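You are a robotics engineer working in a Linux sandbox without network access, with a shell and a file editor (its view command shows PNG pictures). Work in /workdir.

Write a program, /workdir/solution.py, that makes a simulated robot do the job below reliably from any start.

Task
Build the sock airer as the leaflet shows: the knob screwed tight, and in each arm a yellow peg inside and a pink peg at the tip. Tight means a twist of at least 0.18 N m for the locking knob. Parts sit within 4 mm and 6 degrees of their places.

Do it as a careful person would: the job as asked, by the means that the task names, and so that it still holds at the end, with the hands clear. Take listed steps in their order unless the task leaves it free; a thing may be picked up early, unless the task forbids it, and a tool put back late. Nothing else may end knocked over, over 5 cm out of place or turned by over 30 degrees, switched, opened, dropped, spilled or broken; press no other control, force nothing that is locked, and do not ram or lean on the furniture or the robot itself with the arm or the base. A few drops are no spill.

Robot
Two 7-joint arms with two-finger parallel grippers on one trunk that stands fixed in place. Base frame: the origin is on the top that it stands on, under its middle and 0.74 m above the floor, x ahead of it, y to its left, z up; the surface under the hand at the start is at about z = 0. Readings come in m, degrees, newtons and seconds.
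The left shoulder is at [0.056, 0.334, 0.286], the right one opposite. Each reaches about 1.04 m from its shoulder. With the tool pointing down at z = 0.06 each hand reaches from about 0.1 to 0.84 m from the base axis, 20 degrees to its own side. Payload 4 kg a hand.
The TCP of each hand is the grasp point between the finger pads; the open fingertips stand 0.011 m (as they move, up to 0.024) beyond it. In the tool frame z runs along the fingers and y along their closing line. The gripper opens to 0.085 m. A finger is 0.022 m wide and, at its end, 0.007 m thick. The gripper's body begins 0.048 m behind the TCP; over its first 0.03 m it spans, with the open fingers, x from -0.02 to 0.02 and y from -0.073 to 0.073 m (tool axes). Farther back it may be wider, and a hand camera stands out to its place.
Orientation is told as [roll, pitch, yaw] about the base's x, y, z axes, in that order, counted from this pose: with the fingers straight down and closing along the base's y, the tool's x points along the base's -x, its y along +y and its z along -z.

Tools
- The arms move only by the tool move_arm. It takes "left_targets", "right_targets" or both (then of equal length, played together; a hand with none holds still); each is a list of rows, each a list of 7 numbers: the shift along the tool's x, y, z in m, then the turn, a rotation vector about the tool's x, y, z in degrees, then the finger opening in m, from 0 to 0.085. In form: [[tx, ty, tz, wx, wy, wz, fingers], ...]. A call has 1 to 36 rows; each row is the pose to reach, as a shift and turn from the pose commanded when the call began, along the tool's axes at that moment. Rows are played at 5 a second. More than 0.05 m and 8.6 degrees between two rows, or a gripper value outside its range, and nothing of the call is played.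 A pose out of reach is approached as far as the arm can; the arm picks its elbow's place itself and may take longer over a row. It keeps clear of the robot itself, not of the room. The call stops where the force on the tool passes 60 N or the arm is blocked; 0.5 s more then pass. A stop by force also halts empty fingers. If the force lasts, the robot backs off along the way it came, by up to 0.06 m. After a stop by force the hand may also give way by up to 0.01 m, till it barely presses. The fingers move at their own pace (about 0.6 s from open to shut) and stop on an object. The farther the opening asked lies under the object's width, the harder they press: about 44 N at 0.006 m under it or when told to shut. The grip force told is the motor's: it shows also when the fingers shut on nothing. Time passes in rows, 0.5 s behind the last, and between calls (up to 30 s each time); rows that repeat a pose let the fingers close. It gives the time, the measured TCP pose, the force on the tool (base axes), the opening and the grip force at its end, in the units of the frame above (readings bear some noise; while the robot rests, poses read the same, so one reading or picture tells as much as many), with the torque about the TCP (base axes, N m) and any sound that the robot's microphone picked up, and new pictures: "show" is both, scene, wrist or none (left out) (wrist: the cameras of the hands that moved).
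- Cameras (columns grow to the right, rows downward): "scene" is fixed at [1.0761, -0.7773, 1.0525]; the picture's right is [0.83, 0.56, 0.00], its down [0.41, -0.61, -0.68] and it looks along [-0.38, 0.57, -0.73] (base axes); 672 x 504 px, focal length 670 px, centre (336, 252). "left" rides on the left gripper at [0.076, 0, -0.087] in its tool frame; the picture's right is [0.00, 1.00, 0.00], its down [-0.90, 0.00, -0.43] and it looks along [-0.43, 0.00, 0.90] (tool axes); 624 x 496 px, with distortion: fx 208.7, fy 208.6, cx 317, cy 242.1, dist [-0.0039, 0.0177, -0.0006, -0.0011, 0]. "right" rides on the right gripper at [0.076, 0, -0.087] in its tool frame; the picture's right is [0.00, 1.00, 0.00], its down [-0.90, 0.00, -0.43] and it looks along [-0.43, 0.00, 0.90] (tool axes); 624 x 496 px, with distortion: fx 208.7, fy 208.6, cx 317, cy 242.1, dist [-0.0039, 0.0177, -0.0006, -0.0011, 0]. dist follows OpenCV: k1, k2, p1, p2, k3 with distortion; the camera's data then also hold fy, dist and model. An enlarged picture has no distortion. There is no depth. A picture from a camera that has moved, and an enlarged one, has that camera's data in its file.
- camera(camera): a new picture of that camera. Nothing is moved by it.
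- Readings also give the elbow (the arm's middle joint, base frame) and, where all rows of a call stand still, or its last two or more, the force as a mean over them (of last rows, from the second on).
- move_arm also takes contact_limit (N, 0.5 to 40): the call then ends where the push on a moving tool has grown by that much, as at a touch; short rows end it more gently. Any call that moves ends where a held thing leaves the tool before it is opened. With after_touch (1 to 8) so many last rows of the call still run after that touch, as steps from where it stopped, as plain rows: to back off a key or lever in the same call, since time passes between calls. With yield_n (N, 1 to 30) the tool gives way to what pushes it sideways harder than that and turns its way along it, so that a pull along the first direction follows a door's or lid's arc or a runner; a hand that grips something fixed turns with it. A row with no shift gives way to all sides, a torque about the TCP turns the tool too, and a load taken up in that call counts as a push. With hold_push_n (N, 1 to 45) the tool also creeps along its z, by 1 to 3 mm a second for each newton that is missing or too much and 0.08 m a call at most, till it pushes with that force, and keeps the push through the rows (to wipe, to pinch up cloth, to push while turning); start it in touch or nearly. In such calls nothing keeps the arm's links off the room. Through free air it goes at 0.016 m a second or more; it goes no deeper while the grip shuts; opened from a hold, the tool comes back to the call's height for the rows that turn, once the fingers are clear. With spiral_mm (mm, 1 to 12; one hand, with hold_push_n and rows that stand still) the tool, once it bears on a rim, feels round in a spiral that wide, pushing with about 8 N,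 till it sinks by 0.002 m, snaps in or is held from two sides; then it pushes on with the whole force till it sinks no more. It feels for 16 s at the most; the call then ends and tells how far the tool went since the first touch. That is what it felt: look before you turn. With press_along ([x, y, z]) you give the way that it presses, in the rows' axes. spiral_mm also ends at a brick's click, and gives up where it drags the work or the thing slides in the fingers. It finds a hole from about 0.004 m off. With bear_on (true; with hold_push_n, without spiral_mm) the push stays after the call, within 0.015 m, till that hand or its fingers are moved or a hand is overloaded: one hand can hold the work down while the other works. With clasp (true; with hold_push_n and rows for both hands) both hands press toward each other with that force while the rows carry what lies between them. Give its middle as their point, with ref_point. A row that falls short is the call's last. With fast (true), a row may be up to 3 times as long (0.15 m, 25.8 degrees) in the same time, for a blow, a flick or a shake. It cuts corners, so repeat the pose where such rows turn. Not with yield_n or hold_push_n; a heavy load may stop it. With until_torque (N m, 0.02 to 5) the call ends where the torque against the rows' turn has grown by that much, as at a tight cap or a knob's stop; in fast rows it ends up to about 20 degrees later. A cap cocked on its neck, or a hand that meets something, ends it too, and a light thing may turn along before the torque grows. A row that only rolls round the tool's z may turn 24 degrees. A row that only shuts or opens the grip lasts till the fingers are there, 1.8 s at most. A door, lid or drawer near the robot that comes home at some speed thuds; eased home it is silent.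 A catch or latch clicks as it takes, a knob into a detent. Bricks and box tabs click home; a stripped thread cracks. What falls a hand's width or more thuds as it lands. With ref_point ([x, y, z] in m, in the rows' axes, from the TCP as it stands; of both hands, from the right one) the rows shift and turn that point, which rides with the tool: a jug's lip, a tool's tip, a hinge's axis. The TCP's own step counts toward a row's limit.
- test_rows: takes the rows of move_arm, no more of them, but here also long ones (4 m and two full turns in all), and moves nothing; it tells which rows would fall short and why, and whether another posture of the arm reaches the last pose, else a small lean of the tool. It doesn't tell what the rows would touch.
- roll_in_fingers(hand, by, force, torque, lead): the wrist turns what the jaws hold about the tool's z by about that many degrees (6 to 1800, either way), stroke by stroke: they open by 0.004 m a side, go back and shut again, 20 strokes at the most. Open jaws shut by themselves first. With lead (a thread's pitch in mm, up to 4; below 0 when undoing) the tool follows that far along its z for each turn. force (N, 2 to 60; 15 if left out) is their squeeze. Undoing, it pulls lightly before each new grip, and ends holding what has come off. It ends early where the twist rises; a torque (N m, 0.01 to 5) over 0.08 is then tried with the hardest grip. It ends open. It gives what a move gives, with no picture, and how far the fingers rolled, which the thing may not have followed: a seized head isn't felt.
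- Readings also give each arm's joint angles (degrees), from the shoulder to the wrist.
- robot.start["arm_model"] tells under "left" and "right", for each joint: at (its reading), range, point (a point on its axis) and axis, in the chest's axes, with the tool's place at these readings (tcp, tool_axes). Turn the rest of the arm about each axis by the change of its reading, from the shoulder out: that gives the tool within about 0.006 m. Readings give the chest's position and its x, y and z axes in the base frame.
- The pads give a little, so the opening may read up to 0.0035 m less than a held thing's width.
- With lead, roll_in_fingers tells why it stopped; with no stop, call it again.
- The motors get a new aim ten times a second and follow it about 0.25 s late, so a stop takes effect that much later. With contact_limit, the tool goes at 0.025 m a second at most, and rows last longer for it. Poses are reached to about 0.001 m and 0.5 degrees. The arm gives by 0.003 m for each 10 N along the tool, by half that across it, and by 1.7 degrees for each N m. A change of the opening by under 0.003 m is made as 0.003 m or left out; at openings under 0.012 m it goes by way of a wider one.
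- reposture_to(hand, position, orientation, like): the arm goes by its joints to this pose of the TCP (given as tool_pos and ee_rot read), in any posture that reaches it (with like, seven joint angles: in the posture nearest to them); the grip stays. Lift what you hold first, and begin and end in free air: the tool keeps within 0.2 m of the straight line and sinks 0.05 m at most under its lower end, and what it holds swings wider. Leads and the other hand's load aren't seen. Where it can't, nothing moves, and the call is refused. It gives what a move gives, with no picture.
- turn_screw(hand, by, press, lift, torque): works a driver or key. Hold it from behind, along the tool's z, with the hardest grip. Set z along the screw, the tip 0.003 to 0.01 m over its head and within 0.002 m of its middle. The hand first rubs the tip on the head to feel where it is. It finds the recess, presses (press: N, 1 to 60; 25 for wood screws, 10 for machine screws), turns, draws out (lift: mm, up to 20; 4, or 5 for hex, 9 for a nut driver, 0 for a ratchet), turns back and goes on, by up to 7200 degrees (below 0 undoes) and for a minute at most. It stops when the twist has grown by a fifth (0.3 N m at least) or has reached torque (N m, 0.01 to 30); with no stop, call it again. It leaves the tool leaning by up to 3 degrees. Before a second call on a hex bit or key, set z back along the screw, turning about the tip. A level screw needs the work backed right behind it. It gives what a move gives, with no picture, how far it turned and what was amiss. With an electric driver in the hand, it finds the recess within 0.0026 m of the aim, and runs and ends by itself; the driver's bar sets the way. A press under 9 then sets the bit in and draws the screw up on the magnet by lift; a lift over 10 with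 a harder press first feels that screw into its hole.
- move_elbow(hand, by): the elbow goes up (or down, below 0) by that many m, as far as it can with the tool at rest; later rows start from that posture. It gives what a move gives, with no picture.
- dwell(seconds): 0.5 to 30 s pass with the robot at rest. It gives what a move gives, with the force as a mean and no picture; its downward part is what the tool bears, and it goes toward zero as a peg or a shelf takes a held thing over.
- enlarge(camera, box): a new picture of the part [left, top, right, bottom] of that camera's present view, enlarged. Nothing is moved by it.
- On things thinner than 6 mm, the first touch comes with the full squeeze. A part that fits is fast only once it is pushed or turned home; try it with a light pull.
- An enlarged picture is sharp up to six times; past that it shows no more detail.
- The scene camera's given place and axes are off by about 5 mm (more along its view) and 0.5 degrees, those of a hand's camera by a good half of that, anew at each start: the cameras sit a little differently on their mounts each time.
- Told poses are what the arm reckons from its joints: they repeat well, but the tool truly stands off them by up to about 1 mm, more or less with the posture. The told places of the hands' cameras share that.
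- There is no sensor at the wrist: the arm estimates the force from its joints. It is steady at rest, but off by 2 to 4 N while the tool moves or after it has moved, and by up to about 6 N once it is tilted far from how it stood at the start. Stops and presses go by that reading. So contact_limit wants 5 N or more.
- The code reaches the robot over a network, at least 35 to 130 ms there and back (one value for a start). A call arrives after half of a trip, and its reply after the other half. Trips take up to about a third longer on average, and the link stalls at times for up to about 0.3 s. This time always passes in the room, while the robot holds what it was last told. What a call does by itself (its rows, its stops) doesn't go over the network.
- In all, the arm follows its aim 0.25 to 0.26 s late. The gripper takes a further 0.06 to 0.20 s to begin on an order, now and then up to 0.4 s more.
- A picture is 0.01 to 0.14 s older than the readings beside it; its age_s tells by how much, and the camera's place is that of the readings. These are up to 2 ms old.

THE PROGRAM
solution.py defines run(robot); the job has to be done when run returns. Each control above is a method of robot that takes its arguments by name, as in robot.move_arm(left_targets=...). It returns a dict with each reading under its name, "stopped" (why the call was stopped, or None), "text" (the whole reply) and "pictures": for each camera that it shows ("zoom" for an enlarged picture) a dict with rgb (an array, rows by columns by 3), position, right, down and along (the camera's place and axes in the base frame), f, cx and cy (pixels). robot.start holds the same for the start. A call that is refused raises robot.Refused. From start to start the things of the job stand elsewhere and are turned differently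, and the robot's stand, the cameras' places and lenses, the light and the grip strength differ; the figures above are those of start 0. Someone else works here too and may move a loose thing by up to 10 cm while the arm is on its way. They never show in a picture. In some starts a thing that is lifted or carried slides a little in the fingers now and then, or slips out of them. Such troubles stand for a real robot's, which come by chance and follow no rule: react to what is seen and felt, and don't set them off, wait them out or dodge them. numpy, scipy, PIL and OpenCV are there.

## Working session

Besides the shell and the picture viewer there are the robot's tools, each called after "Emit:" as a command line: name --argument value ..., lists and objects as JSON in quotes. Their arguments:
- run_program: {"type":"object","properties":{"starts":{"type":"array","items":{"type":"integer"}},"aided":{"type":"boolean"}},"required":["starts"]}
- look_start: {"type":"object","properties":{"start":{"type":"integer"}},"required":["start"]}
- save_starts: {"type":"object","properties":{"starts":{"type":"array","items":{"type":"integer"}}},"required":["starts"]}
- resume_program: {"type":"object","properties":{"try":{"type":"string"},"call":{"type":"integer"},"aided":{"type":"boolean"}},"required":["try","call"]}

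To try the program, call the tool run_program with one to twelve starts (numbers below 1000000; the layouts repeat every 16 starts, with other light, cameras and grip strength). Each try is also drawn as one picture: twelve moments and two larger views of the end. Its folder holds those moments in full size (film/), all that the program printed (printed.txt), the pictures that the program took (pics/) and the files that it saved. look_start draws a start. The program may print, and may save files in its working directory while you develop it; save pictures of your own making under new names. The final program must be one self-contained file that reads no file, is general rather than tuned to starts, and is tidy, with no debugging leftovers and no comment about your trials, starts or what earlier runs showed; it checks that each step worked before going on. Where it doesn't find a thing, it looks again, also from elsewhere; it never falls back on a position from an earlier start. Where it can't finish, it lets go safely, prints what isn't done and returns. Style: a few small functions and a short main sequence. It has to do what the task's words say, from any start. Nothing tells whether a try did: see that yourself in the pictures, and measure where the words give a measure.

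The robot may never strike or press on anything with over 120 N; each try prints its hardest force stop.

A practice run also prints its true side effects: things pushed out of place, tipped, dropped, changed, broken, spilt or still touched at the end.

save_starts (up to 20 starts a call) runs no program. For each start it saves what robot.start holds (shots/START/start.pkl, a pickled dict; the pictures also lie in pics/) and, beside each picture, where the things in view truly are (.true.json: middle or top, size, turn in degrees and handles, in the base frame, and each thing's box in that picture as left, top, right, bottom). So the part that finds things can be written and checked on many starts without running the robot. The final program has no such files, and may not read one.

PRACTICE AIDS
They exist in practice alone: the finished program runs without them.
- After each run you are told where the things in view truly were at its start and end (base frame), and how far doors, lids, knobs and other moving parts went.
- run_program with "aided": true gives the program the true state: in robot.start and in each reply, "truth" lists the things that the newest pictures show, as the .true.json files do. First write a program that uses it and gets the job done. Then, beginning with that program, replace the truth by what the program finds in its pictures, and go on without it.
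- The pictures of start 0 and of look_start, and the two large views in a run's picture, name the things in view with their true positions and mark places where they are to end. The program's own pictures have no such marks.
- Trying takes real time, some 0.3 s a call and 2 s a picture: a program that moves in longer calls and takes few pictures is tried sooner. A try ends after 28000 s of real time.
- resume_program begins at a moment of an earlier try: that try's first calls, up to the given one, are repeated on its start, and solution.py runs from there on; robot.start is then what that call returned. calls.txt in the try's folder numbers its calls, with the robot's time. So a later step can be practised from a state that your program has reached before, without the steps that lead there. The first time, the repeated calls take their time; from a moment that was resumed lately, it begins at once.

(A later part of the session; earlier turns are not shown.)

Emit:
run_program --starts '[207,208,209,210,211,212,213,214,215,216,217,219]' --aided false

```text
start 207: the program ran to its end; ended at 1650 s after 1068 calls; force stops 0; side effects: none; picture: runs/057_start207/film.png
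truly, at the start (base frame, m): airer stand middle [0.457, -0.045, 0.077], turned -16.0 degrees; airer hub middle [0.449, 0.121, 0.017], turned 111.0 degrees; airer arm middle [0.635, -0.354, 0.023], turned 103.0 degrees; yellow sock peg middle [0.615, 0.129, 0.029], turned 90.0 degrees; pink sock peg middle [0.615, 0.173, 0.029], turned 90.0 degrees; airer arm middle [0.601, -0.387, 0.023], turned -80.0 degrees; yellow sock peg middle [0.615, 0.217, 0.029], turned 90.0 degrees; pink sock peg middle [0.607, 0.355, 0.024], turned -39.0 degrees; airer arm middle [0.545, -0.374, 0.023], turned 103.0 degrees; yellow sock peg middle [0.57, 0.173, 0.029], turned 90.0 degrees; pink sock peg middle [0.57, 0.129, 0.029], turned 90.0 degrees; airer arm middle [0.501, -0.384, 0.023], turned 103.0 degrees; yellow sock peg middle [0.548, 0.322, 0.024], turned 24.0 degrees; pink sock peg middle [0.57, 0.217, 0.029], turned 90.0 degrees; airer arm middle [0.456, -0.394, 0.023], turned 103.0 degrees; yellow sock peg middle [0.525, 0.129, 0.029], turned 90.0 degrees
truly, at the end (base frame, m): airer stand middle [0.457, -0.046, 0.077], turned -16.0 degrees; airer hub middle [0.457, -0.045, 0.118], turned -16.0 degrees; airer arm middle [0.404, -0.097, 0.125], turned -135.0 degrees; yellow sock peg middle [0.439, 0.026, 0.133], turned -76.0 degrees; pink sock peg middle [0.488, -0.157, 0.132], turned 106.0 degrees; airer arm middle [0.439, 0.026, 0.125], turned 104.0 degrees; yellow sock peg middle [0.509, 0.005, 0.132], turned 44.0 degrees; pink sock peg middle [0.54, 0.034, 0.132], turned 43.0 degrees; airer arm middle [0.528, -0.066, 0.125], turned -16.0 degrees; yellow sock peg middle [0.476, -0.116, 0.132], turned 108.0 degrees; pink sock peg middle [0.429, 0.066, 0.132],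 turned -76.0 degrees; airer arm middle [0.386, -0.024, 0.125], turned 163.0 degrees; yellow sock peg middle [0.528, -0.066, 0.132], turned -16.0 degrees; pink sock peg middle [0.375, -0.126, 0.132], turned 45.0 degrees; airer arm middle [0.476, -0.116, 0.125], turned -74.0 degrees; yellow sock peg middle [0.387, -0.024, 0.132], turned 163.0 degrees
Looking again: the part slipped out of the fingers.
Looking again: the part slipped out of the fingers.
Looking again: the part slipped out of the fingers.
Looking again: the fingers did not get the part.
Looking again: the part slipped out of the fingers.
The airer is built.

start 208: the program ran to its end; ended at 1156 s after 791 calls; force stops 0; side effects: none; picture: runs/057_start208/film.png
truly, at the start (base frame, m): airer stand middle [0.565, -0.019, 0.077], turned -172.0 degrees; airer hub middle [0.445, 0.195, 0.017], turned 90.0 degrees; airer arm middle [0.621, -0.416, 0.017], turned 169.0 degrees; yellow sock peg middle [0.613, 0.097, 0.024], turned 153.0 degrees; pink sock peg middle [0.615, 0.223, 0.029], turned 90.0 degrees; airer arm middle [0.591, -0.337, 0.023], turned 96.0 degrees; yellow sock peg middle [0.615, 0.267, 0.029], turned 90.0 degrees; pink sock peg middle [0.615, 0.311, 0.029], turned 90.0 degrees; airer arm middle [0.545, -0.345, 0.023], turned 96.0 degrees; yellow sock peg middle [0.57, 0.223, 0.029], turned 90.0 degrees; pink sock peg middle [0.541, 0.118, 0.024], turned -131.0 degrees; airer arm middle [0.5, -0.371, 0.023], turned 87.0 degrees; yellow sock peg middle [0.57, 0.311, 0.029], turned 90.0 degrees; pink sock peg middle [0.57, 0.267, 0.029], turned 90.0 degrees; airer arm middle [0.454, -0.354, 0.023], turned 96.0 degrees; yellow sock peg middle [0.525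, 0.179, 0.029], turned 90.0 degrees
truly, at the end (base frame, m): airer stand middle [0.564, -0.019, 0.077], turned -172.0 degrees; airer hub middle [0.564, -0.019, 0.118], turned 9.0 degrees; airer arm middle [0.491, -0.029, 0.126], turned -172.0 degrees; yellow sock peg middle [0.611, -0.075, 0.132], turned 131.0 degrees; pink sock peg middle [0.45, -0.035, 0.132], turned 9.0 degrees; airer arm middle [0.637, -0.006, 0.125], turned 10.0 degrees; yellow sock peg middle [0.636, -0.006, 0.132], turned 10.0 degrees; pink sock peg middle [0.494, 0.072, 0.132], turned -53.0 degrees; airer arm middle [0.519, 0.039, 0.125], turned 127.0 degrees; yellow sock peg middle [0.492, -0.029, 0.132], turned 7.0 degrees; pink sock peg middle [0.678, 0.001, 0.132], turned 10.0 degrees; airer arm middle [0.538, -0.087, 0.126], turned -110.0 degrees; yellow sock peg middle [0.519, 0.039, 0.132], turned -52.0 degrees; pink sock peg middle [0.523, -0.126, 0.132], turned -110.0 degrees; airer arm middle [0.591, 0.05, 0.125], turned 68.0 degrees; yellow sock peg middle [0.591, 0.05, 0.132], turned 69.0 degrees
The airer is built.

start 209: the program ran to its end; ended at 1266 s after 844 calls; force stops 0; side effects: none; picture: runs/057_start209/film.png
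truly, at the start (base frame, m): airer stand middle [0.499, -0.08, 0.077], turned 110.0 degrees; airer hub middle [0.404, 0.17, 0.017], turned 92.0 degrees; airer arm middle [0.591, -0.428, 0.008], turned -99.0 degrees; yellow sock peg middle [0.557, 0.096, 0.024], turned -137.0 degrees; pink sock peg middle [0.565, 0.223, 0.029], turned 90.0 degrees; airer arm middle [0.541, -0.33, 0.023], turned 90.0 degrees; yellow sock peg middle [0.565, 0.267, 0.029], turned 90.0 degrees; pink sock peg middle [0.565, 0.311, 0.029], turned 90.0 degrees; airer arm middle [0.495, -0.33, 0.023], turned 90.0 degrees; yellow sock peg middle [0.52, 0.223, 0.029], turned 90.0 degrees; pink sock peg middle [0.417, 0.099, 0.024], turned -114.0 degrees; airer arm middle [0.449, -0.33, 0.023], turned 90.0 degrees; yellow sock peg middle [0.52, 0.311, 0.029], turned 90.0 degrees; pink sock peg middle [0.52, 0.267, 0.029], turned 90.0 degrees; airer arm middle [0.403, -0.33, 0.023], turned 90.0 degrees; yellow sock peg middle [0.502, 0.123, 0.019], turned -74.0 degrees
truly, at the end (base frame, m): airer stand middle [0.499, -0.08, 0.077], turned 110.0 degrees; airer hub middle [0.499, -0.08, 0.118], turned -10.0 degrees; airer arm middle [0.426, -0.067, 0.125], turned 170.0 degrees; yellow sock peg middle [0.524, -0.148, 0.132], turned 110.0 degrees; pink sock peg middle [0.425, -0.168, 0.132], turned 50.0 degrees; airer arm middle [0.525, -0.149, 0.125], turned -70.0 degrees; yellow sock peg middle [0.474, -0.011, 0.132], turned -69.0 degrees; pink sock peg middle [0.385, -0.06, 0.132], turned 170.0 degrees; airer arm middle [0.452, -0.136, 0.125], turned -130.0 degrees; yellow sock peg middle [0.546, -0.023, 0.132], turned 50.0 degrees; pink sock peg middle [0.539, -0.188, 0.132], turned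 110.0 degrees; airer arm middle [0.474, -0.011, 0.125], turned 110.0 degrees; yellow sock peg middle [0.452, -0.136, 0.132], turned 50.0 degrees; pink sock peg middle [0.613, -0.098, 0.132], turned 170.0 degrees; airer arm middle [0.572, -0.092, 0.125], turned -9.0 degrees; yellow sock peg middle [0.571, -0.092, 0.132], turned 171.0 degrees
Looking again: the fingers did not get the part.
The airer is built.

start 210: the program ran to its end; ended at 1191 s after 825 calls; force stops 0; side effects: none; picture: runs/057_start210/film.png
truly, at the start (base frame, m): airer stand middle [0.582, -0.104, 0.077], turned -117.0 degrees; airer hub middle [0.445, 0.145, 0.017], turned 90.0 degrees; airer arm middle [0.656, -0.304, 0.02], turned -107.0 degrees; yellow sock peg middle [0.615, 0.129, 0.029], turned 90.0 degrees; pink sock peg middle [0.615, 0.173, 0.029], turned 90.0 degrees; airer arm middle [0.615, -0.44, 0.02], turned 82.0 degrees; yellow sock peg middle [0.615, 0.217, 0.029], turned 90.0 degrees; pink sock peg middle [0.575, 0.373, 0.024], turned 160.0 degrees; airer arm middle [0.553, -0.385, 0.023], turned 90.0 degrees; yellow sock peg middle [0.57, 0.173, 0.029], turned 90.0 degrees; pink sock peg middle [0.57, 0.129, 0.029], turned 90.0 degrees; airer arm middle [0.507, -0.385, 0.023], turned 90.0 degrees; yellow sock peg middle [0.57, 0.261, 0.029], turned 90.0 degrees; pink sock peg middle [0.57, 0.217, 0.029], turned 90.0 degrees; airer arm middle [0.461, -0.385, 0.023], turned 90.0 degrees; yellow sock peg middle [0.525, 0.129, 0.029], turned 90.0 degrees
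truly, at the end (base frame, m): airer stand middle [0.582, -0.104, 0.077], turned -117.0 degrees; airer hub middle [0.582, -0.103, 0.118], turned 3.0 degrees; airer arm middle [0.656, -0.101, 0.125], turned 2.0 degrees; yellow sock peg middle [0.656, -0.101, 0.132], turned -177.0 degrees; pink sock peg middle [0.522, -0.006, 0.132], turned 121.0 degrees; airer arm middle [0.509, -0.106, 0.125], turned -178.0 degrees; yellow sock peg middle [0.549, -0.169, 0.132], turned 63.0 degrees; pink sock peg middle [0.634, -0.001, 0.132], turned 62.0 degrees; airer arm middle [0.549, -0.169, 0.125], turned -116.0 degrees; yellow sock peg middle [0.615, -0.038, 0.132], turned -117.0 degrees; pink sock peg middle [0.531, -0.207, 0.132], turned 63.0 degrees; airer arm middle [0.544, -0.041, 0.125], turned 122.0 degrees; yellow sock peg middle [0.544, -0.042, 0.132], turned 123.0 degrees; pink sock peg middle [0.698, -0.099, 0.132], turned 2.0 degrees; airer arm middle [0.623, -0.165, 0.125], turned -56.0 degrees; yellow sock peg middle [0.622, -0.165, 0.132], turned -57.0 degrees
Looking again: the pink peg and its seat are not seen as they should be.
The airer is built.

start 211: the program ran to its end; ended at 1345 s after 894 calls; force stops 0; side effects: none; picture: runs/057_start211/film.png
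truly, at the start (base frame, m): airer stand middle [0.544, -0.061, 0.077], turned -42.0 degrees; airer hub middle [0.445, 0.195, 0.017], turned 90.0 degrees; airer arm middle [0.636, -0.382, 0.015], turned -93.0 degrees; yellow sock peg middle [0.615, 0.179, 0.029], turned 90.0 degrees; pink sock peg middle [0.615, 0.223, 0.029], turned 90.0 degrees; airer arm middle [0.583, -0.32, 0.023], turned 92.0 degrees; yellow sock peg middle [0.615, 0.267, 0.029], turned 90.0 degrees; pink sock peg middle [0.615, 0.311, 0.029], turned 90.0 degrees; airer arm middle [0.537, -0.322, 0.023], turned 92.0 degrees; yellow sock peg middle [0.57, 0.223, 0.029], turned 90.0 degrees; pink sock peg middle [0.578, 0.1, 0.024], turned -88.0 degrees; airer arm middle [0.491, -0.324, 0.023], turned 92.0 degrees; yellow sock peg middle [0.57, 0.311, 0.029], turned 90.0 degrees; pink sock peg middle [0.57, 0.267, 0.029], turned 90.0 degrees; airer arm middle [0.445, -0.326, 0.023], turned 92.0 degrees; yellow sock peg middle [0.53, 0.095, 0.024], turned -159.0 degrees
truly, at the end (base frame, m): airer stand middle [0.544, -0.062, 0.077], turned -42.0 degrees; airer hub middle [0.544, -0.062, 0.118], turned -42.0 degrees; airer arm middle [0.53, -0.134, 0.125], turned -101.0 degrees; yellow sock peg middle [0.53, -0.134, 0.132], turned 78.0 degrees; pink sock peg middle [0.655, -0.027, 0.133], turned 16.0 degrees; airer arm middle [0.56, 0.01, 0.126], turned 78.0 degrees; yellow sock peg middle [0.614, -0.04, 0.132], turned 19.0 degrees; pink sock peg middle [0.522, -0.175, 0.132], turned 78.0 degrees; airer arm middle [0.615, -0.04, 0.125], turned 17.0 degrees; yellow sock peg middle [0.475, -0.085, 0.133], turned 19.0 degrees; pink sock peg middle [0.631, -0.137, 0.132], turned 139.0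 degrees; airer arm middle [0.6, -0.11, 0.125], turned -41.0 degrees; yellow sock peg middle [0.56, 0.01, 0.133], turned -101.0 degrees; pink sock peg middle [0.435, -0.099, 0.132], turned 18.0 degrees; airer arm middle [0.475, -0.085, 0.125], turned -161.0 degrees; yellow sock peg middle [0.599, -0.11, 0.132], turned -41.0 degrees
Looking again: the fingers did not get the part.
The airer is built.

start 212: the program ran to its end; ended at 1368 s after 919 calls; force stops 0; side effects: none; picture: runs/057_start212/film.png
truly, at the start (base frame, m): airer stand middle [0.5, -0.073, 0.077], turned -46.0 degrees; airer hub middle [0.395, 0.195, 0.017], turned 90.0 degrees; airer arm middle [0.588, -0.358, 0.023], turned 94.0 degrees; yellow sock peg middle [0.565, 0.179, 0.029], turned 90.0 degrees; pink sock peg middle [0.565, 0.223, 0.029], turned 90.0 degrees; airer arm middle [0.542, -0.362, 0.023], turned 94.0 degrees; yellow sock peg middle [0.565, 0.267, 0.029], turned 90.0 degrees; pink sock peg middle [0.429, 0.422, 0.024], turned -180.0 degrees; airer arm middle [0.496, -0.365, 0.023], turned 94.0 degrees; yellow sock peg middle [0.52, 0.223, 0.029], turned 90.0 degrees; pink sock peg middle [0.52, 0.179, 0.029], turned 90.0 degrees; airer arm middle [0.451, -0.368, 0.023], turned 94.0 degrees; yellow sock peg middle [0.495, 0.411, 0.024], turned -108.0 degrees; pink sock peg middle [0.52, 0.267, 0.029], turned 90.0 degrees; airer arm middle [0.405, -0.371, 0.023], turned 94.0 degrees; yellow sock peg middle [0.475, 0.179, 0.029], turned 90.0 degrees
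truly, at the end (base frame, m): airer stand middle [0.5, -0.073, 0.077], turned -45.0 degrees; airer hub middle [0.501, -0.073, 0.118], turned 14.0 degrees; airer arm middle [0.552, -0.126, 0.125], turned -46.0 degrees; yellow sock peg middle [0.48, -0.143, 0.132], turned 75.0 degrees; pink sock peg middle [0.612, -0.045, 0.132], turned 14.0 degrees; airer arm middle [0.45, -0.021, 0.125], turned 134.0 degrees; yellow sock peg middle [0.43, -0.091, 0.132], turned -166.0 degrees; pink sock peg middle [0.532, 0.037, 0.133], turned -104.0 degrees; airer arm middle [0.48, -0.144, 0.125], turned -106.0 degrees; yellow sock peg middle [0.52, -0.004, 0.132], turned 74.0 degrees; pink sock peg middle [0.469, -0.183, 0.132], turned 72.0 degrees; airer arm middle [0.52, -0.003, 0.125], turned 74.0 degrees; yellow sock peg middle [0.571, -0.056, 0.132], turned -165.0 degrees; pink sock peg middle [0.421, 0.009, 0.132], turned 134.0 degrees; airer arm middle [0.572, -0.055, 0.125], turned 14.0 degrees; yellow sock peg middle [0.45, -0.022, 0.132], turned 134.0 degrees
The airer is built.

start 213: the program ran to its end; ended at 1241 s after 832 calls; force stops 0; side effects: none; picture: runs/057_start213/film.png
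truly, at the start (base frame, m): airer stand middle [0.473, -0.141, 0.077], turned -24.0 degrees; airer hub middle [0.445, 0.145, 0.017], turned 90.0 degrees; airer arm middle [0.629, -0.398, 0.023], turned 84.0 degrees; yellow sock peg middle [0.615, 0.129, 0.029], turned 90.0 degrees; pink sock peg middle [0.615, 0.173, 0.029], turned 90.0 degrees; airer arm middle [0.583, -0.393, 0.023], turned 84.0 degrees; yellow sock peg middle [0.615, 0.217, 0.029], turned 90.0 degrees; pink sock peg middle [0.61, 0.322, 0.024], turned 33.0 degrees; airer arm middle [0.537, -0.388, 0.023], turned 84.0 degrees; yellow sock peg middle [0.57, 0.173, 0.029], turned 90.0 degrees; pink sock peg middle [0.57, 0.129, 0.029], turned 90.0 degrees; airer arm middle [0.482, -0.443, 0.02], turned 96.0 degrees; yellow sock peg middle [0.57, 0.261, 0.029], turned 90.0 degrees; pink sock peg middle [0.57, 0.217, 0.029], turned 90.0 degrees; airer arm middle [0.446, -0.377, 0.023], turned 84.0 degrees; yellow sock peg middle [0.53, 0.093, 0.028], turned 169.0 degrees
truly, at the end (base frame, m): airer stand middle [0.472, -0.14, 0.077], turned -23.0 degrees; airer hub middle [0.472, -0.139, 0.118], turned -23.0 degrees; airer arm middle [0.531, -0.096, 0.125], turned 37.0 degrees; yellow sock peg middle [0.464, -0.067, 0.132], turned 96.0 degrees; pink sock peg middle [0.367, -0.094, 0.132], turned 158.0 degrees; airer arm middle [0.464, -0.066, 0.125], turned 97.0 degrees; yellow sock peg middle [0.405, -0.11, 0.132], turned 157.0 degrees; pink sock peg middle [0.38, -0.208, 0.132], turned 35.0 degrees; airer arm middle [0.413, -0.183, 0.125], turned -143.0 degrees; yellow sock peg middle [0.413, -0.183, 0.132], turned 36.0 degrees; pink sock peg middle [0.578, -0.186, 0.132], turned -24.0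 degrees; airer arm middle [0.481, -0.212, 0.125], turned -83.0 degrees; yellow sock peg middle [0.531, -0.096, 0.132], turned -143.0 degrees; pink sock peg middle [0.564, -0.071, 0.132], turned -144.0 degrees; airer arm middle [0.405, -0.11, 0.125], turned 157.0 degrees; yellow sock peg middle [0.539, -0.169, 0.132], turned 157.0 degrees
The airer is built.

start 214: the program ran to its end; ended at 1448 s after 894 calls; force stops 0; side effects: none; picture: runs/057_start214/film.png
truly, at the start (base frame, m): airer stand middle [0.488, -0.054, 0.077], turned -13.0 degrees; airer hub middle [0.445, 0.195, 0.017], turned 90.0 degrees; airer arm middle [0.638, -0.302, 0.023], turned 96.0 degrees; yellow sock peg middle [0.613, 0.119, 0.024], turned 126.0 degrees; pink sock peg middle [0.615, 0.223, 0.029], turned 90.0 degrees; airer arm middle [0.617, -0.404, 0.008], turned -85.0 degrees; yellow sock peg middle [0.615, 0.267, 0.029], turned 90.0 degrees; pink sock peg middle [0.615, 0.311, 0.029], turned 90.0 degrees; airer arm middle [0.547, -0.312, 0.023], turned 96.0 degrees; yellow sock peg middle [0.57, 0.223, 0.029], turned 90.0 degrees; pink sock peg middle [0.57, 0.179, 0.029], turned 90.0 degrees; airer arm middle [0.495, -0.298, 0.023], turned -90.0 degrees; yellow sock peg middle [0.57, 0.311, 0.029], turned 90.0 degrees; pink sock peg middle [0.57, 0.267, 0.029], turned 90.0 degrees; airer arm middle [0.456, -0.322, 0.023], turned 96.0 degrees; yellow sock peg middle [0.561, 0.084, 0.024], turned 119.0 degrees
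truly, at the end (base frame, m): airer stand middle [0.488, -0.054, 0.077], turned -13.0 degrees; airer hub middle [0.488, -0.054, 0.118], turned -11.0 degrees; airer arm middle [0.56, -0.069, 0.125], turned -11.0 degrees; yellow sock peg middle [0.537, 0.001, 0.132], turned 49.0 degrees; pink sock peg middle [0.601, -0.077, 0.132], turned 169.0 degrees; airer arm middle [0.511, -0.124, 0.125], turned -71.0 degrees; yellow sock peg middle [0.416, -0.039, 0.133], turned 169.0 degrees; pink sock peg middle [0.525, -0.163, 0.132], turned -71.0 degrees; airer arm middle [0.464, 0.015, 0.125], turned 109.0 degrees; yellow sock peg middle [0.511, -0.124, 0.132], turned -71.0 degrees; pink sock peg middle [0.45, 0.054, 0.132], turned 110.0 degrees; airer arm middle [0.416, -0.039, 0.125], turned 169.0 degrees; yellow sock peg middle [0.464, 0.015, 0.132], turned -71.0 degrees; pink sock peg middle [0.413, -0.142, 0.132], turned 49.0 degrees; airer arm middle [0.44, -0.11, 0.125], turned -130.0 degrees; yellow sock peg middle [0.56, -0.069, 0.132], turned 169.0 degrees
Looking again: the pink peg cannot go in as it is held.
The airer is built.

start 215: the program ran to its end; ended at 1321 s after 863 calls; force stops 0; side effects: none; picture: runs/057_start215/film.png
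truly, at the start (base frame, m): airer stand middle [0.403, -0.011, 0.077], turned -164.0 degrees; airer hub middle [0.212, 0.134, 0.017], turned 135.0 degrees; airer arm middle [0.732, -0.113, 0.023], turned 143.0 degrees; yellow sock peg middle [0.344, 0.243, 0.029], turned 135.0 degrees; pink sock peg middle [0.312, 0.274, 0.029], turned 135.0 degrees; airer arm middle [0.705, -0.149, 0.023], turned 143.0 degrees; yellow sock peg middle [0.281, 0.306, 0.029], turned 135.0 degrees; pink sock peg middle [0.25, 0.337, 0.029], turned 135.0 degrees; airer arm middle [0.677, -0.186, 0.023], turned 143.0 degrees; yellow sock peg middle [0.281, 0.243, 0.029], turned 135.0 degrees; pink sock peg middle [0.317, 0.165, 0.028], turned 153.0 degrees; airer arm middle [0.57, -0.175, 0.017], turned -128.0 degrees; yellow sock peg middle [0.204, 0.346, 0.028], turned -156.0 degrees; pink sock peg middle [0.25, 0.274, 0.029], turned 135.0 degrees; airer arm middle [0.622, -0.26, 0.023], turned 143.0 degrees; yellow sock peg middle [0.308, 0.119, 0.024], turned -47.0 degrees
truly, at the end (base frame, m): airer stand middle [0.403, -0.012, 0.077], turned -163.0 degrees; airer hub middle [0.403, -0.012, 0.118], turned 16.0 degrees; airer arm middle [0.385, -0.083, 0.125], turned -105.0 degrees; yellow sock peg middle [0.333, -0.032, 0.132], turned -163.0 degrees; pink sock peg middle [0.293, -0.044, 0.133], turned 16.0 degrees; airer arm middle [0.351, 0.039, 0.125], turned 135.0 degrees; yellow sock peg middle [0.421, 0.059, 0.132], turned -103.0 degrees; pink sock peg middle [0.431, 0.1, 0.132], turned -104.0 degrees; airer arm middle [0.474, 0.01, 0.125], turned 17.0 degrees; yellow sock peg middle [0.474, 0.01, 0.132], turned 17.0 degrees; pink sock peg middle [0.486, -0.092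, 0.132], turned -44.0 degrees; airer arm middle [0.333, -0.032, 0.125], turned -164.0 degrees; yellow sock peg middle [0.352, 0.039, 0.132], turned -44.0 degrees; pink sock peg middle [0.374, -0.123, 0.132], turned -105.0 degrees; airer arm middle [0.421, 0.06, 0.125], turned 76.0 degrees; yellow sock peg middle [0.456, -0.063, 0.132], turned -45.0 degrees
Looking again: the fingers did not get the part.
The airer is built.

start 216: the program ran to its end; ended at 1841 s after 883 calls; force stops 0; side effects: none; picture: runs/057_start216/film.png
truly, at the start (base frame, m): airer stand middle [0.441, -0.004, 0.077], turned -121.0 degrees; airer hub middle [0.212, 0.134, 0.017], turned 135.0 degrees; airer arm middle [0.72, -0.164, 0.01], turned 45.0 degrees; yellow sock peg middle [0.374, 0.162, 0.024], turned 153.0 degrees; pink sock peg middle [0.313, 0.274, 0.029], turned 135.0 degrees; airer arm middle [0.622, -0.123, 0.01], turned -117.0 degrees; yellow sock peg middle [0.281, 0.305, 0.029], turned 135.0 degrees; pink sock peg middle [0.25, 0.337, 0.029], turned 135.0 degrees; airer arm middle [0.694, -0.231, 0.023], turned 136.0 degrees; yellow sock peg middle [0.281, 0.243, 0.029], turned 135.0 degrees; pink sock peg middle [0.338, 0.188, 0.028], turned -140.0 degrees; airer arm middle [0.643, -0.241, 0.023], turned 135.0 degrees; yellow sock peg middle [0.187, 0.32, 0.028], turned -79.0 degrees; pink sock peg middle [0.25, 0.274, 0.029], turned 135.0 degrees; airer arm middle [0.61, -0.273, 0.023], turned 135.0 degrees; yellow sock peg middle [0.303, 0.084, 0.024], turned 87.0 degrees
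truly, at the end (base frame, m): airer stand middle [0.441, -0.004, 0.077], turned -121.0 degrees; airer hub middle [0.215, 0.164, 0.017], turned 134.0 degrees; airer arm middle [0.72, -0.164, 0.01], turned 45.0 degrees; yellow sock peg middle [0.374, 0.162, 0.024], turned 153.0 degrees; pink sock peg middle [0.313, 0.274, 0.029], turned 135.0 degrees; airer arm middle [0.622, -0.123, 0.01], turned -117.0 degrees; yellow sock peg middle [0.281, 0.305, 0.029], turned 135.0 degrees; pink sock peg middle [0.25, 0.337, 0.029], turned 135.0 degrees; airer arm middle [0.694, -0.231, 0.023], turned 136.0 degrees; yellow sock peg middle [0.281, 0.243, 0.029], turned 135.0 degrees; pink sock peg middle [0.338, 0.188, 0.028], turned -140.0 degrees; airer arm middle [0.643, -0.241, 0.023], turned 135.0 degrees; yellow sock peg middle [0.187, 0.32, 0.028], turned -79.0 degrees; pink sock peg middle [0.25, 0.274, 0.029], turned 135.0 degrees; airer arm middle [0.61, -0.273, 0.023], turned 135.0 degrees; yellow sock peg middle [0.303, 0.084, 0.024], turned 87.0 degrees
Looking again: the fingers did not get the part.
Looking again: no hub is in sight.
Looking again: no hub is in sight.
Looking again: no hub is in sight.
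Looking again: no hub is in sight.
Looking again: no hub is in sight.
Looking again: no hub is in sight.
Looking again: no hub is in sight.
Looking again: no hub is in sight.
Looking again: no hub is in sight.
Looking again: no hub is in sight.
Looking again: no hub is in sight.
Looking again: no hub is in sight.
Not done: hub (1 of 1), arm (6 of 6), locking knob (1 of 1), yellow peg (6 of 6), pink peg (6 of 6)

start 217: the simulator could not run this start; take another

start 219: the program ran to its end; ended at 1237 s after 827 calls; force stops 0; side effects: none; picture: runs/057_start219/film.png
truly, at the start (base frame, m): airer stand middle [0.52, -0.084, 0.077], turned -84.0 degrees; airer hub middle [0.445, 0.145, 0.017], turned 90.0 degrees; airer arm middle [0.628, -0.403, 0.023], turned 96.0 degrees; yellow sock peg middle [0.615, 0.129, 0.029], turned 90.0 degrees; pink sock peg middle [0.615, 0.173, 0.029], turned 90.0 degrees; airer arm middle [0.557, -0.312, 0.008], turned -19.0 degrees; yellow sock peg middle [0.615, 0.217, 0.029], turned 90.0 degrees; pink sock peg middle [0.615, 0.261, 0.029], turned 90.0 degrees; airer arm middle [0.542, -0.442, 0.023], turned -70.0 degrees; yellow sock peg middle [0.57, 0.173, 0.029], turned 90.0 degrees; pink sock peg middle [0.57, 0.129, 0.029], turned 90.0 degrees; airer arm middle [0.49, -0.418, 0.023], turned 96.0 degrees; yellow sock peg middle [0.57, 0.261, 0.029], turned 90.0 degrees; pink sock peg middle [0.57, 0.217, 0.029], turned 90.0 degrees; airer arm middle [0.445, -0.422, 0.023], turned 96.0 degrees; yellow sock peg middle [0.489, 0.026, 0.005], turned 176.0 degrees
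truly, at the end (base frame, m): airer stand middle [0.518, -0.08, 0.077], turned -86.0 degrees; airer hub middle [0.518, -0.08, 0.118], turned -27.0 degrees; airer arm middle [0.579, -0.04, 0.125], turned 33.0 degrees; yellow sock peg middle [0.456, -0.12, 0.132], turned 33.0 degrees; pink sock peg middle [0.415, -0.03, 0.132], turned 152.0 degrees; airer arm middle [0.522, -0.154, 0.125], turned -86.0 degrees; yellow sock peg middle [0.579, -0.04, 0.132], turned 33.0 degrees; pink sock peg middle [0.421, -0.143, 0.132], turned -147.0 degrees; airer arm middle [0.456, -0.12, 0.125], turned -147.0 degrees; yellow sock peg middle [0.453, -0.048, 0.132], turned 153.0 degrees; pink sock peg middle [0.525, -0.195, 0.132], turned 93.0 degrees; airer arm middle [0.452, -0.048, 0.125], turned 154.0 degrees; yellow sock peg middle [0.512, -0.008, 0.132], turned -87.0 degrees; pink sock peg middle [0.509, 0.034, 0.132], turned 94.0 degrees; airer arm middle [0.583, -0.113, 0.125], turned -27.0 degrees; yellow sock peg middle [0.583, -0.113, 0.132], turned 153.0 degrees
The airer is built.
```

```bash
cd /workdir; P=runs/057_start216/pics; head -135 runs/057_start216/calls.txt | tail -80 | awk '{printf "%s:%s:%s ", $1,$2,substr($4,1,4)} END{print ""}'; L=$(ls $P | grep zoom.png | sort -n | awk -F_ '$1>=72 && $1<=135' | sed "s#^#$P/#"); echo $L | wc -w; python3 mont.py tmp/b.png 7 0.42 $L; cat src/50_search.py
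```

```text
56:126.2:enla 57:126.6:enla 58:127.0:enla 59:128.9:enla 60:133.7:move 61:139.6:move 62:139.7:enla 63:143.0:move 64:143.8:move 65:144.6:move 66:146.5:move 67:147.7:move 68:151.1:move 69:156.6:move 70:158.5:move 71:158.7:enla 72:161.5:move 73:161.6:enla 74:163.8:move 75:164.0:enla 76:168.0:move 77:170.7:move 78:170.8:enla 79:173.1:move 80:173.2:enla 81:175.5:move 82:175.6:enla 83:181.9:move 84:182.0:enla 85:182.2:enla 86:182.7:enla 87:186.1:enla 88:189.6:enla 89:193.1:enla 90:196.8:enla 91:200.7:enla 92:207.9:move 93:212.5:move 94:212.7:enla 95:212.8:enla 96:213.5:enla 97:215.4:enla 98:222.0:move 99:227.1:move 100:227.2:enla 101:227.4:enla 102:232.7:move 103:235.5:move 104:235.7:enla 105:235.8:enla 106:236.2:enla 107:246.5:move 108:253.0:repo 109:254.5:move 110:254.6:enla 111:256.5:move 112:256.7:enla 113:257.1:enla 114:258.5:enla 115:260.1:enla 116:265.8:move 117:265.9:enla 118:266.1:enla 119:266.6:enla 120:270.0:move 121:270.1:enla 122:270.3:enla 123:273.9:move 124:275.6:repo 125:277.9:move 126:281.6:repo 127:284.6:repo 128:286.8:repo 129:288.8:repo 130:291.3:repo 131:293.0:repo 132:300.5:move 133:303.7:repo 134:309.3:move 135:309.4:enla 
29
# ---------------------------------------------------------------- searching pictures for things

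def outline(corners, step, closed=True):
    """For each side of a counter-clockwise polygon in mm: points along it, and the way that it faces."""
    corners = np.array(corners, float)[:, :2]
    return [(np.linspace(a, b, 2 * int(np.ceil(np.linalg.norm(b - a) / step)) + 1)[1::2] * MM,
             np.degrees(np.arctan2(a[0] - b[0], b[1] - a[1])))
            for a, b in zip(corners, np.roll(corners, -1, axis=0)[:None if closed else -1])]


class Chart:
    """The views laid flat at one height: for 24 directions, how surely the tone falls that way in each cell."""

    def __init__(self, views, blocking, z, centre, half, cell, slack):
        x, y = (np.arange(c - h, c + h, cell) for c, h in zip(centre, half))
        self.cell, self.grid = cell, np.stack(np.broadcast_arrays(x[:, None], y, z), axis=2)
        total, weight = np.zeros((24, len(x), len(y)), np.float32), np.full((len(x), len(y)), 1e-3, np.float32)
        for view in views:
            uv = view.project(self.grid)
            free = view.shows(uv) * (1 - sample(view.cover([*view.hands, *blocking], 0.004).astype(np.float32), uv))
            free *= unit(view.eye - self.grid)[..., 2] ** 3
            tone = sample(view.tone, uv)
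            fall = -cv2.Sobel(tone, -1, 0, 1) / 8, -cv2.Sobel(tone, -1, 1, 0) / 8
            size = np.hypot(*fall) + 1e-6
            sure = size ** 2 / (size ** 2 + 0.05 ** 2)
            for k, angle in enumerate(np.radians(np.arange(0, 360, 15), dtype=np.float32)):
                aligned = ramp((fall[0] * np.cos(angle) + fall[1] * np.sin(angle)) / size, 0.88, 0.97)
                total[k] += free * cv2.dilate(sure * aligned, np.ones((slack, slack)))
            weight += free
        self.edges = total / weight

    def matches(self, sides, yaws, apart, count):
        """The places and turns at which an outline fits best, as (score, pose)."""
        pad = int(max(np.linalg.norm(points, axis=1).max() for points, _ in sides) / self.cell) + 2
        edges, (rows, columns) = np.pad(self.edges, ((0, 0), (pad, pad), (pad, pad))), self.edges.shape[1:]
        best, turned = np.zeros((2, rows, columns), np.float32)
        for yaw in yaws:
            score = 0
            for points, facing in sides:
                layer = edges[round((facing + yaw) / 15) % 24]
                cells = np.rint(points @ turn(Z, yaw)[:2, :2].T / self.cell).astype(int) + pad
                score = score + np.sqrt(sum(layer[i:i + rows, j:j + columns] for i, j in cells) / len(cells))
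            turned[score > best] = yaw
            best = np.maximum(best, score)
        smooth, found = cv2.GaussianBlur(best, (0, 0), 1.2), []
        for _ in range(count):
            at = np.unravel_index(smooth.argmax(), smooth.shape)
            found.append((best[at] / len(sides), upright(self.grid[at] * [1, 1, 0], turned[at])))
            smooth[np.linalg.norm(self.grid - self.grid[at], axis=2) < apart] = 0
        return found


Fixture = namedtuple("Fixture", "solid sides yaws flips")
FIXTURES = {
    "leaflet": Fixture(LEAFLET, outline([(-20, -212), (0, -210), (0, -70), (0, 70), (0, 210), (-20, 212)], 16, False),
                       range(-100, 101, 2), [0]),
    "stand": Fixture(STAND, outline(lathe((80, 0)), 30), [0], [0]),
    "peg tray": Fixture(PEG_TRAY, outline(rect(-138.5, 138.5, 113.5, 0), 25), range(0, 180, 2), [0, 180]),
    "arm tray": Fixture(ARM_TRAY, outline(rect(-148.5, 148.5, 98.5, 0), 25), range(0, 180, 2), [0, 180]),
}


def standing(mm, degrees):
    """Stiffness of the prior on a thing that stands on the table."""
    return spring((mm, mm, 0.3), (0.1, 0.1, degrees))


def find_fixture(fixture, chart, views, others):
    """The best fit of a fixture among the places where the chart shows its outline."""
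    starts = [T @ upright((0, 0, 0), flip) for _, T in chart.matches(fixture.sides, fixture.yaws, 0.03, 3)
              for flip in fixture.flips]
    return best_fit(Body(fixture.solid, starts[0]), starts, views, others, standing(10, 5), 6.0)


BAR_SIDES = outline([(-56, -8), (0, -8), (56, -8), (56, 8), (0, 8), (-56, 8)], 8)
UPRIGHT = np.array([turn(Z, yaw) for yaw in range(0, 180, 4)])
ATTITUDES = np.array([turn(Z, yaw) @ turn(Y, pitch) @ turn(Z, roll) for pitch in range(0, 181, 15)
                      for yaw in range(0, 360 if pitch % 180 else 1, 15) for roll in range(0, 180, 15)])


def blobs(view, colour, known):
    """The patches of a colour that no known body explains, each as its pixels, with their area in mm2."""
    labels, _ = ndimage.label(view.mask(colour) & ~view.cover([*view.hands, *known], 0.002))
    patches = [np.c_[x, y] for y, x in ndimage.value_indices(labels, ignore_value=0).values()]
    return [(uv, len(uv) / view.pixels_per_mm(view.ground(uv.mean(axis=0), 0.03)) ** 2) for uv in patches]


def sightings(kind, view, known, centre):
    """Rough poses at which a wide view may show a part of this kind, the likeliest first."""
    if kind.colour:
        least, most = (25, 2500) if kind.solid is PEG else (500, 12000)
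        spots = [view.ground(uv.mean(axis=0), 0.03) for uv, area in blobs(view, kind.colour, known) if least < area < most]
        spots = sorted(spots, key=lambda spot: np.linalg.norm(spot - centre))
        return [pose(spot) for spot in spots if np.linalg.norm(spot - centre) < 0.35]
    chart = Chart([view], known, 0.025, centre[:2], (0.3, 0.3), 0.0025, 5)
    return [shifted(T, Z * 0.025) for score, T in chart.matches(BAR_SIDES, range(0, 180, 3), 0.025, 12) if score > 0.6]


def along_ray(view, point, z):
    return view.ground(view.project(point), z)


def bar_guesses(view, rough, others):
    """Poses of an arm that is seen as a light bar: the best for either end first and for each face up.

    A bar that points at the camera may also be an arm that stands on an end.
    """
    def best(attitudes):
        arms = (Body(ARM, pose(along_ray(view, rough[:3, 3], z), R) @ pose(-BAR.middle)) for R, z in attitudes)
        slid = [found for arm in arms for found in slide(arm, view, others, 12.5)]
        return [found.T for found in sorted(slid, key=lambda found: -found.evidence)[:3]]

    lies = [*itertools.product((-30, 0, 30), (-25, 0, 25), [0.02]), (0, 0, 0.009), (0, 0, 0.033), (0, -12, 0.02), (0, 12, 0.02)]
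    for end, face in itertools.product((0, 180), (0, 90, 180, 270)):
        yield from best((rough[:3, :3] @ turn(Z, end + yaw) @ turn(Y, pitch) @ turn(X, face + roll), z)
                        for (roll, pitch, z), yaw in itertools.product(lies, (-4, 0, 4)))
    for pitch in (-90, 90) if abs(unit(rough[:2, 3] - view.eye[:2]) @ rough[:2, 0]) > 0.95 else ():
        yield from best((turn(Z, yaw) @ turn(Y, pitch), BAR.half[0]) for yaw in range(0, 360, 15))


def right_way_up(arm, view, others):
    """The fit of an arm, turned over if its tenon shows on the other face."""
    def tenon(T):
        return fit(Body(TENON, T), [view], [Body(BAR, T), *others], spring(0.3, 0.3), 0.5).evidence

    return arm._replace(T=arm.T @ OTHER_FACE) if tenon(arm.T @ OTHER_FACE) > tenon(arm.T) + 9 else arm


def patch_at(view, colour, point, others):
    """The pixels of the patch of a colour that lies at a point."""
    patches = [uv for uv, area in blobs(view, colour, [body for body in others if body.colour == colour]) if area > 20]
    return min(patches, key=lambda uv: np.linalg.norm(uv - view.project(point), axis=1).min() - 0.1 * np.sqrt(len(uv)),
               default=np.zeros((0, 2)))


def patch_guesses(kind, view, patch, attitudes, count):
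    """Poses of a part, in some of the given attitudes, whose outline would be like that of a patch."""
    sight = pointing(view.eye, view.rays(patch.mean(axis=0)))
    angles = np.radians(np.arange(0, 360, 15))
    ways = np.c_[np.cos(angles), np.sin(angles)]
    rays = view.rays(patch) @ sight[:3, :3]
    seen = ((rays[:, :2] / rays[:, 2:]) @ ways.T).max(axis=0)
    corners = kind.solid.corners[ConvexHull(kind.solid.corners).vertices] - kind.solid.middle
    turned = corners @ attitudes.transpose(0, 2, 1)
    model = (turned @ (sight[:3, :2] @ ways.T)).max(axis=1)
    resting = (0.004 - turned[..., 2].min(axis=1) - view.eye[2]) / sight[2, 2]
    distance = np.minimum(model.mean(axis=1) / seen.mean(), resting + 0.004)
    misfit = seen * distance[:, None] - model
    shift = misfit @ ways / (len(ways) / 2)
    misfit = np.sqrt(np.mean((misfit - shift @ ways.T) ** 2, axis=1)) + 0.01 * np.abs(resting - distance)
    for _ in range(count):
        i = misfit.argmin()
        yield pose(apply(sight, np.r_[shift[i], distance[i]]), attitudes[i]) @ pose(-kind.solid.middle)
        for spin in kind.spins:
            misfit[np.einsum("nij,ij->n", attitudes, attitudes[i] @ spin[:3, :3]) > 1 + 2 * np.cos(np.radians(22))] = np.inf


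def peg_guesses(peg, view, patch, others):
    """Poses of a peg that lies flat or stands at a patch, for when a part of it is hidden."""
    slid = []
    for pitch, roll, z in ((90, 0, 0.013), (90, 90, 0.01), (0, 0, 0.036)):
        for yaw in range(0, 360 if pitch else 180, 10):
            R = turn(Z, yaw) @ turn(Y, pitch) @ turn(Z, roll)
            slid += slide(peg.at(pose(view.ground(patch.mean(axis=0), z), R)), view, others, 12.5)
    slid = [found._replace(covered=coverage(peg.at(found.T), view, others)) for found in slid]
    return [found.T for found in sorted(slid, key=lambda found: -found.evidence)[:4]]


def resting_fit(part, view, others):
    """Fits a loose part, and again at the distance from the camera at which it rests on what lies beneath."""
    part = part.at(fit(part, [view], others, spring((4, 4, 8), 12, view.T[:3, :3]), 2.0).T)
    ray = unit(part.middle - view.eye) * MM
    depth = min(range(-9, 10), key=lambda d: abs(clearance(part.at(shifted(part.T, d * ray)), others, 0.01)) / MM + 0.3 * abs(d))
    return fit(part.at(shifted(part.T, depth * ray)), [view], others, spring((4, 4, 1), 6, view.T[:3, :3]), 1.5)


def slot_fits(peg, view, patch, others):
    """The fit of a peg in the slot of the peg holder that its patch is seen at, if there is one."""
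    head = view.ground(patch.mean(axis=0), (HOLDER_TOP + 8) * MM)
    slots = [tray.T @ upright(np.r_[slot, HOLDER_TOP] * MM, 90) for tray in others if tray.solid is PEG_TRAY for slot in SLOTS]
    return [refit(peg.at(T), view, others, spring((3, 3, 0.3), (1, 1, 5)), 5)
            for T in slots if np.linalg.norm(head - apply(T, Z * 0.008)) < 0.01]


def identify(kind, view, rough, others, likely=None):
    """The best fit of a part of this kind to what an enlarged view shows at a rough place or a likely pose."""
    def resting(starts, least_seen=140):
        fits = (resting_fit(part.at(T), view, others) for T in starts)
        return [found for found in fits if clearance(part.at(found.T), others, 0) > (-0.006 if found.weakest > 0.75 else -0.004)
                and (kind.colour or found.seen > least_seen and found.weakest > 0.42)]

    def merit(found):
        flat, sunk = np.abs(found.T[2, :3]).max() > 0.99, -clearance(part.at(found.T), others, -MM)
        return found.evidence * found.score * (1.3 if flat else 1) * (1 - sunk / 0.015)

    part = Part(kind, rough)
    patch = patch_at(view, kind.colour, rough[:3, 3], others) if kind.colour else None
    if kind.colour and not len(patch):
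        return Fit(rough)
    for found in slot_fits(part, view, patch, others) if kind.solid is PEG else ():
        if found.score > 0.42 and found.covered > 0.85:
            return found
    fits = [] if likely is None else resting([refit(part.at(likely), view, others, spring(4, 5), 6).T], 80)
    if not any(found.score > 0.82 and found.covered > 0.9 for found in fits):
        fits += resting([*patch_guesses(kind, view, patch, UPRIGHT, 2), *patch_guesses(kind, view, patch, ATTITUDES, 12)]
                        if kind.colour else bar_guesses(view, rough, others))
        fits += resting(peg_guesses(part, view, patch, others) if kind.solid is PEG else ())
    if fits and kind is ARMS:
        fits += resting([max(fits, key=merit).T @ OTHER_FACE])
        return right_way_up(max(fits, key=merit), view, others)
    return max(fits, key=merit, default=Fit(rough))
```

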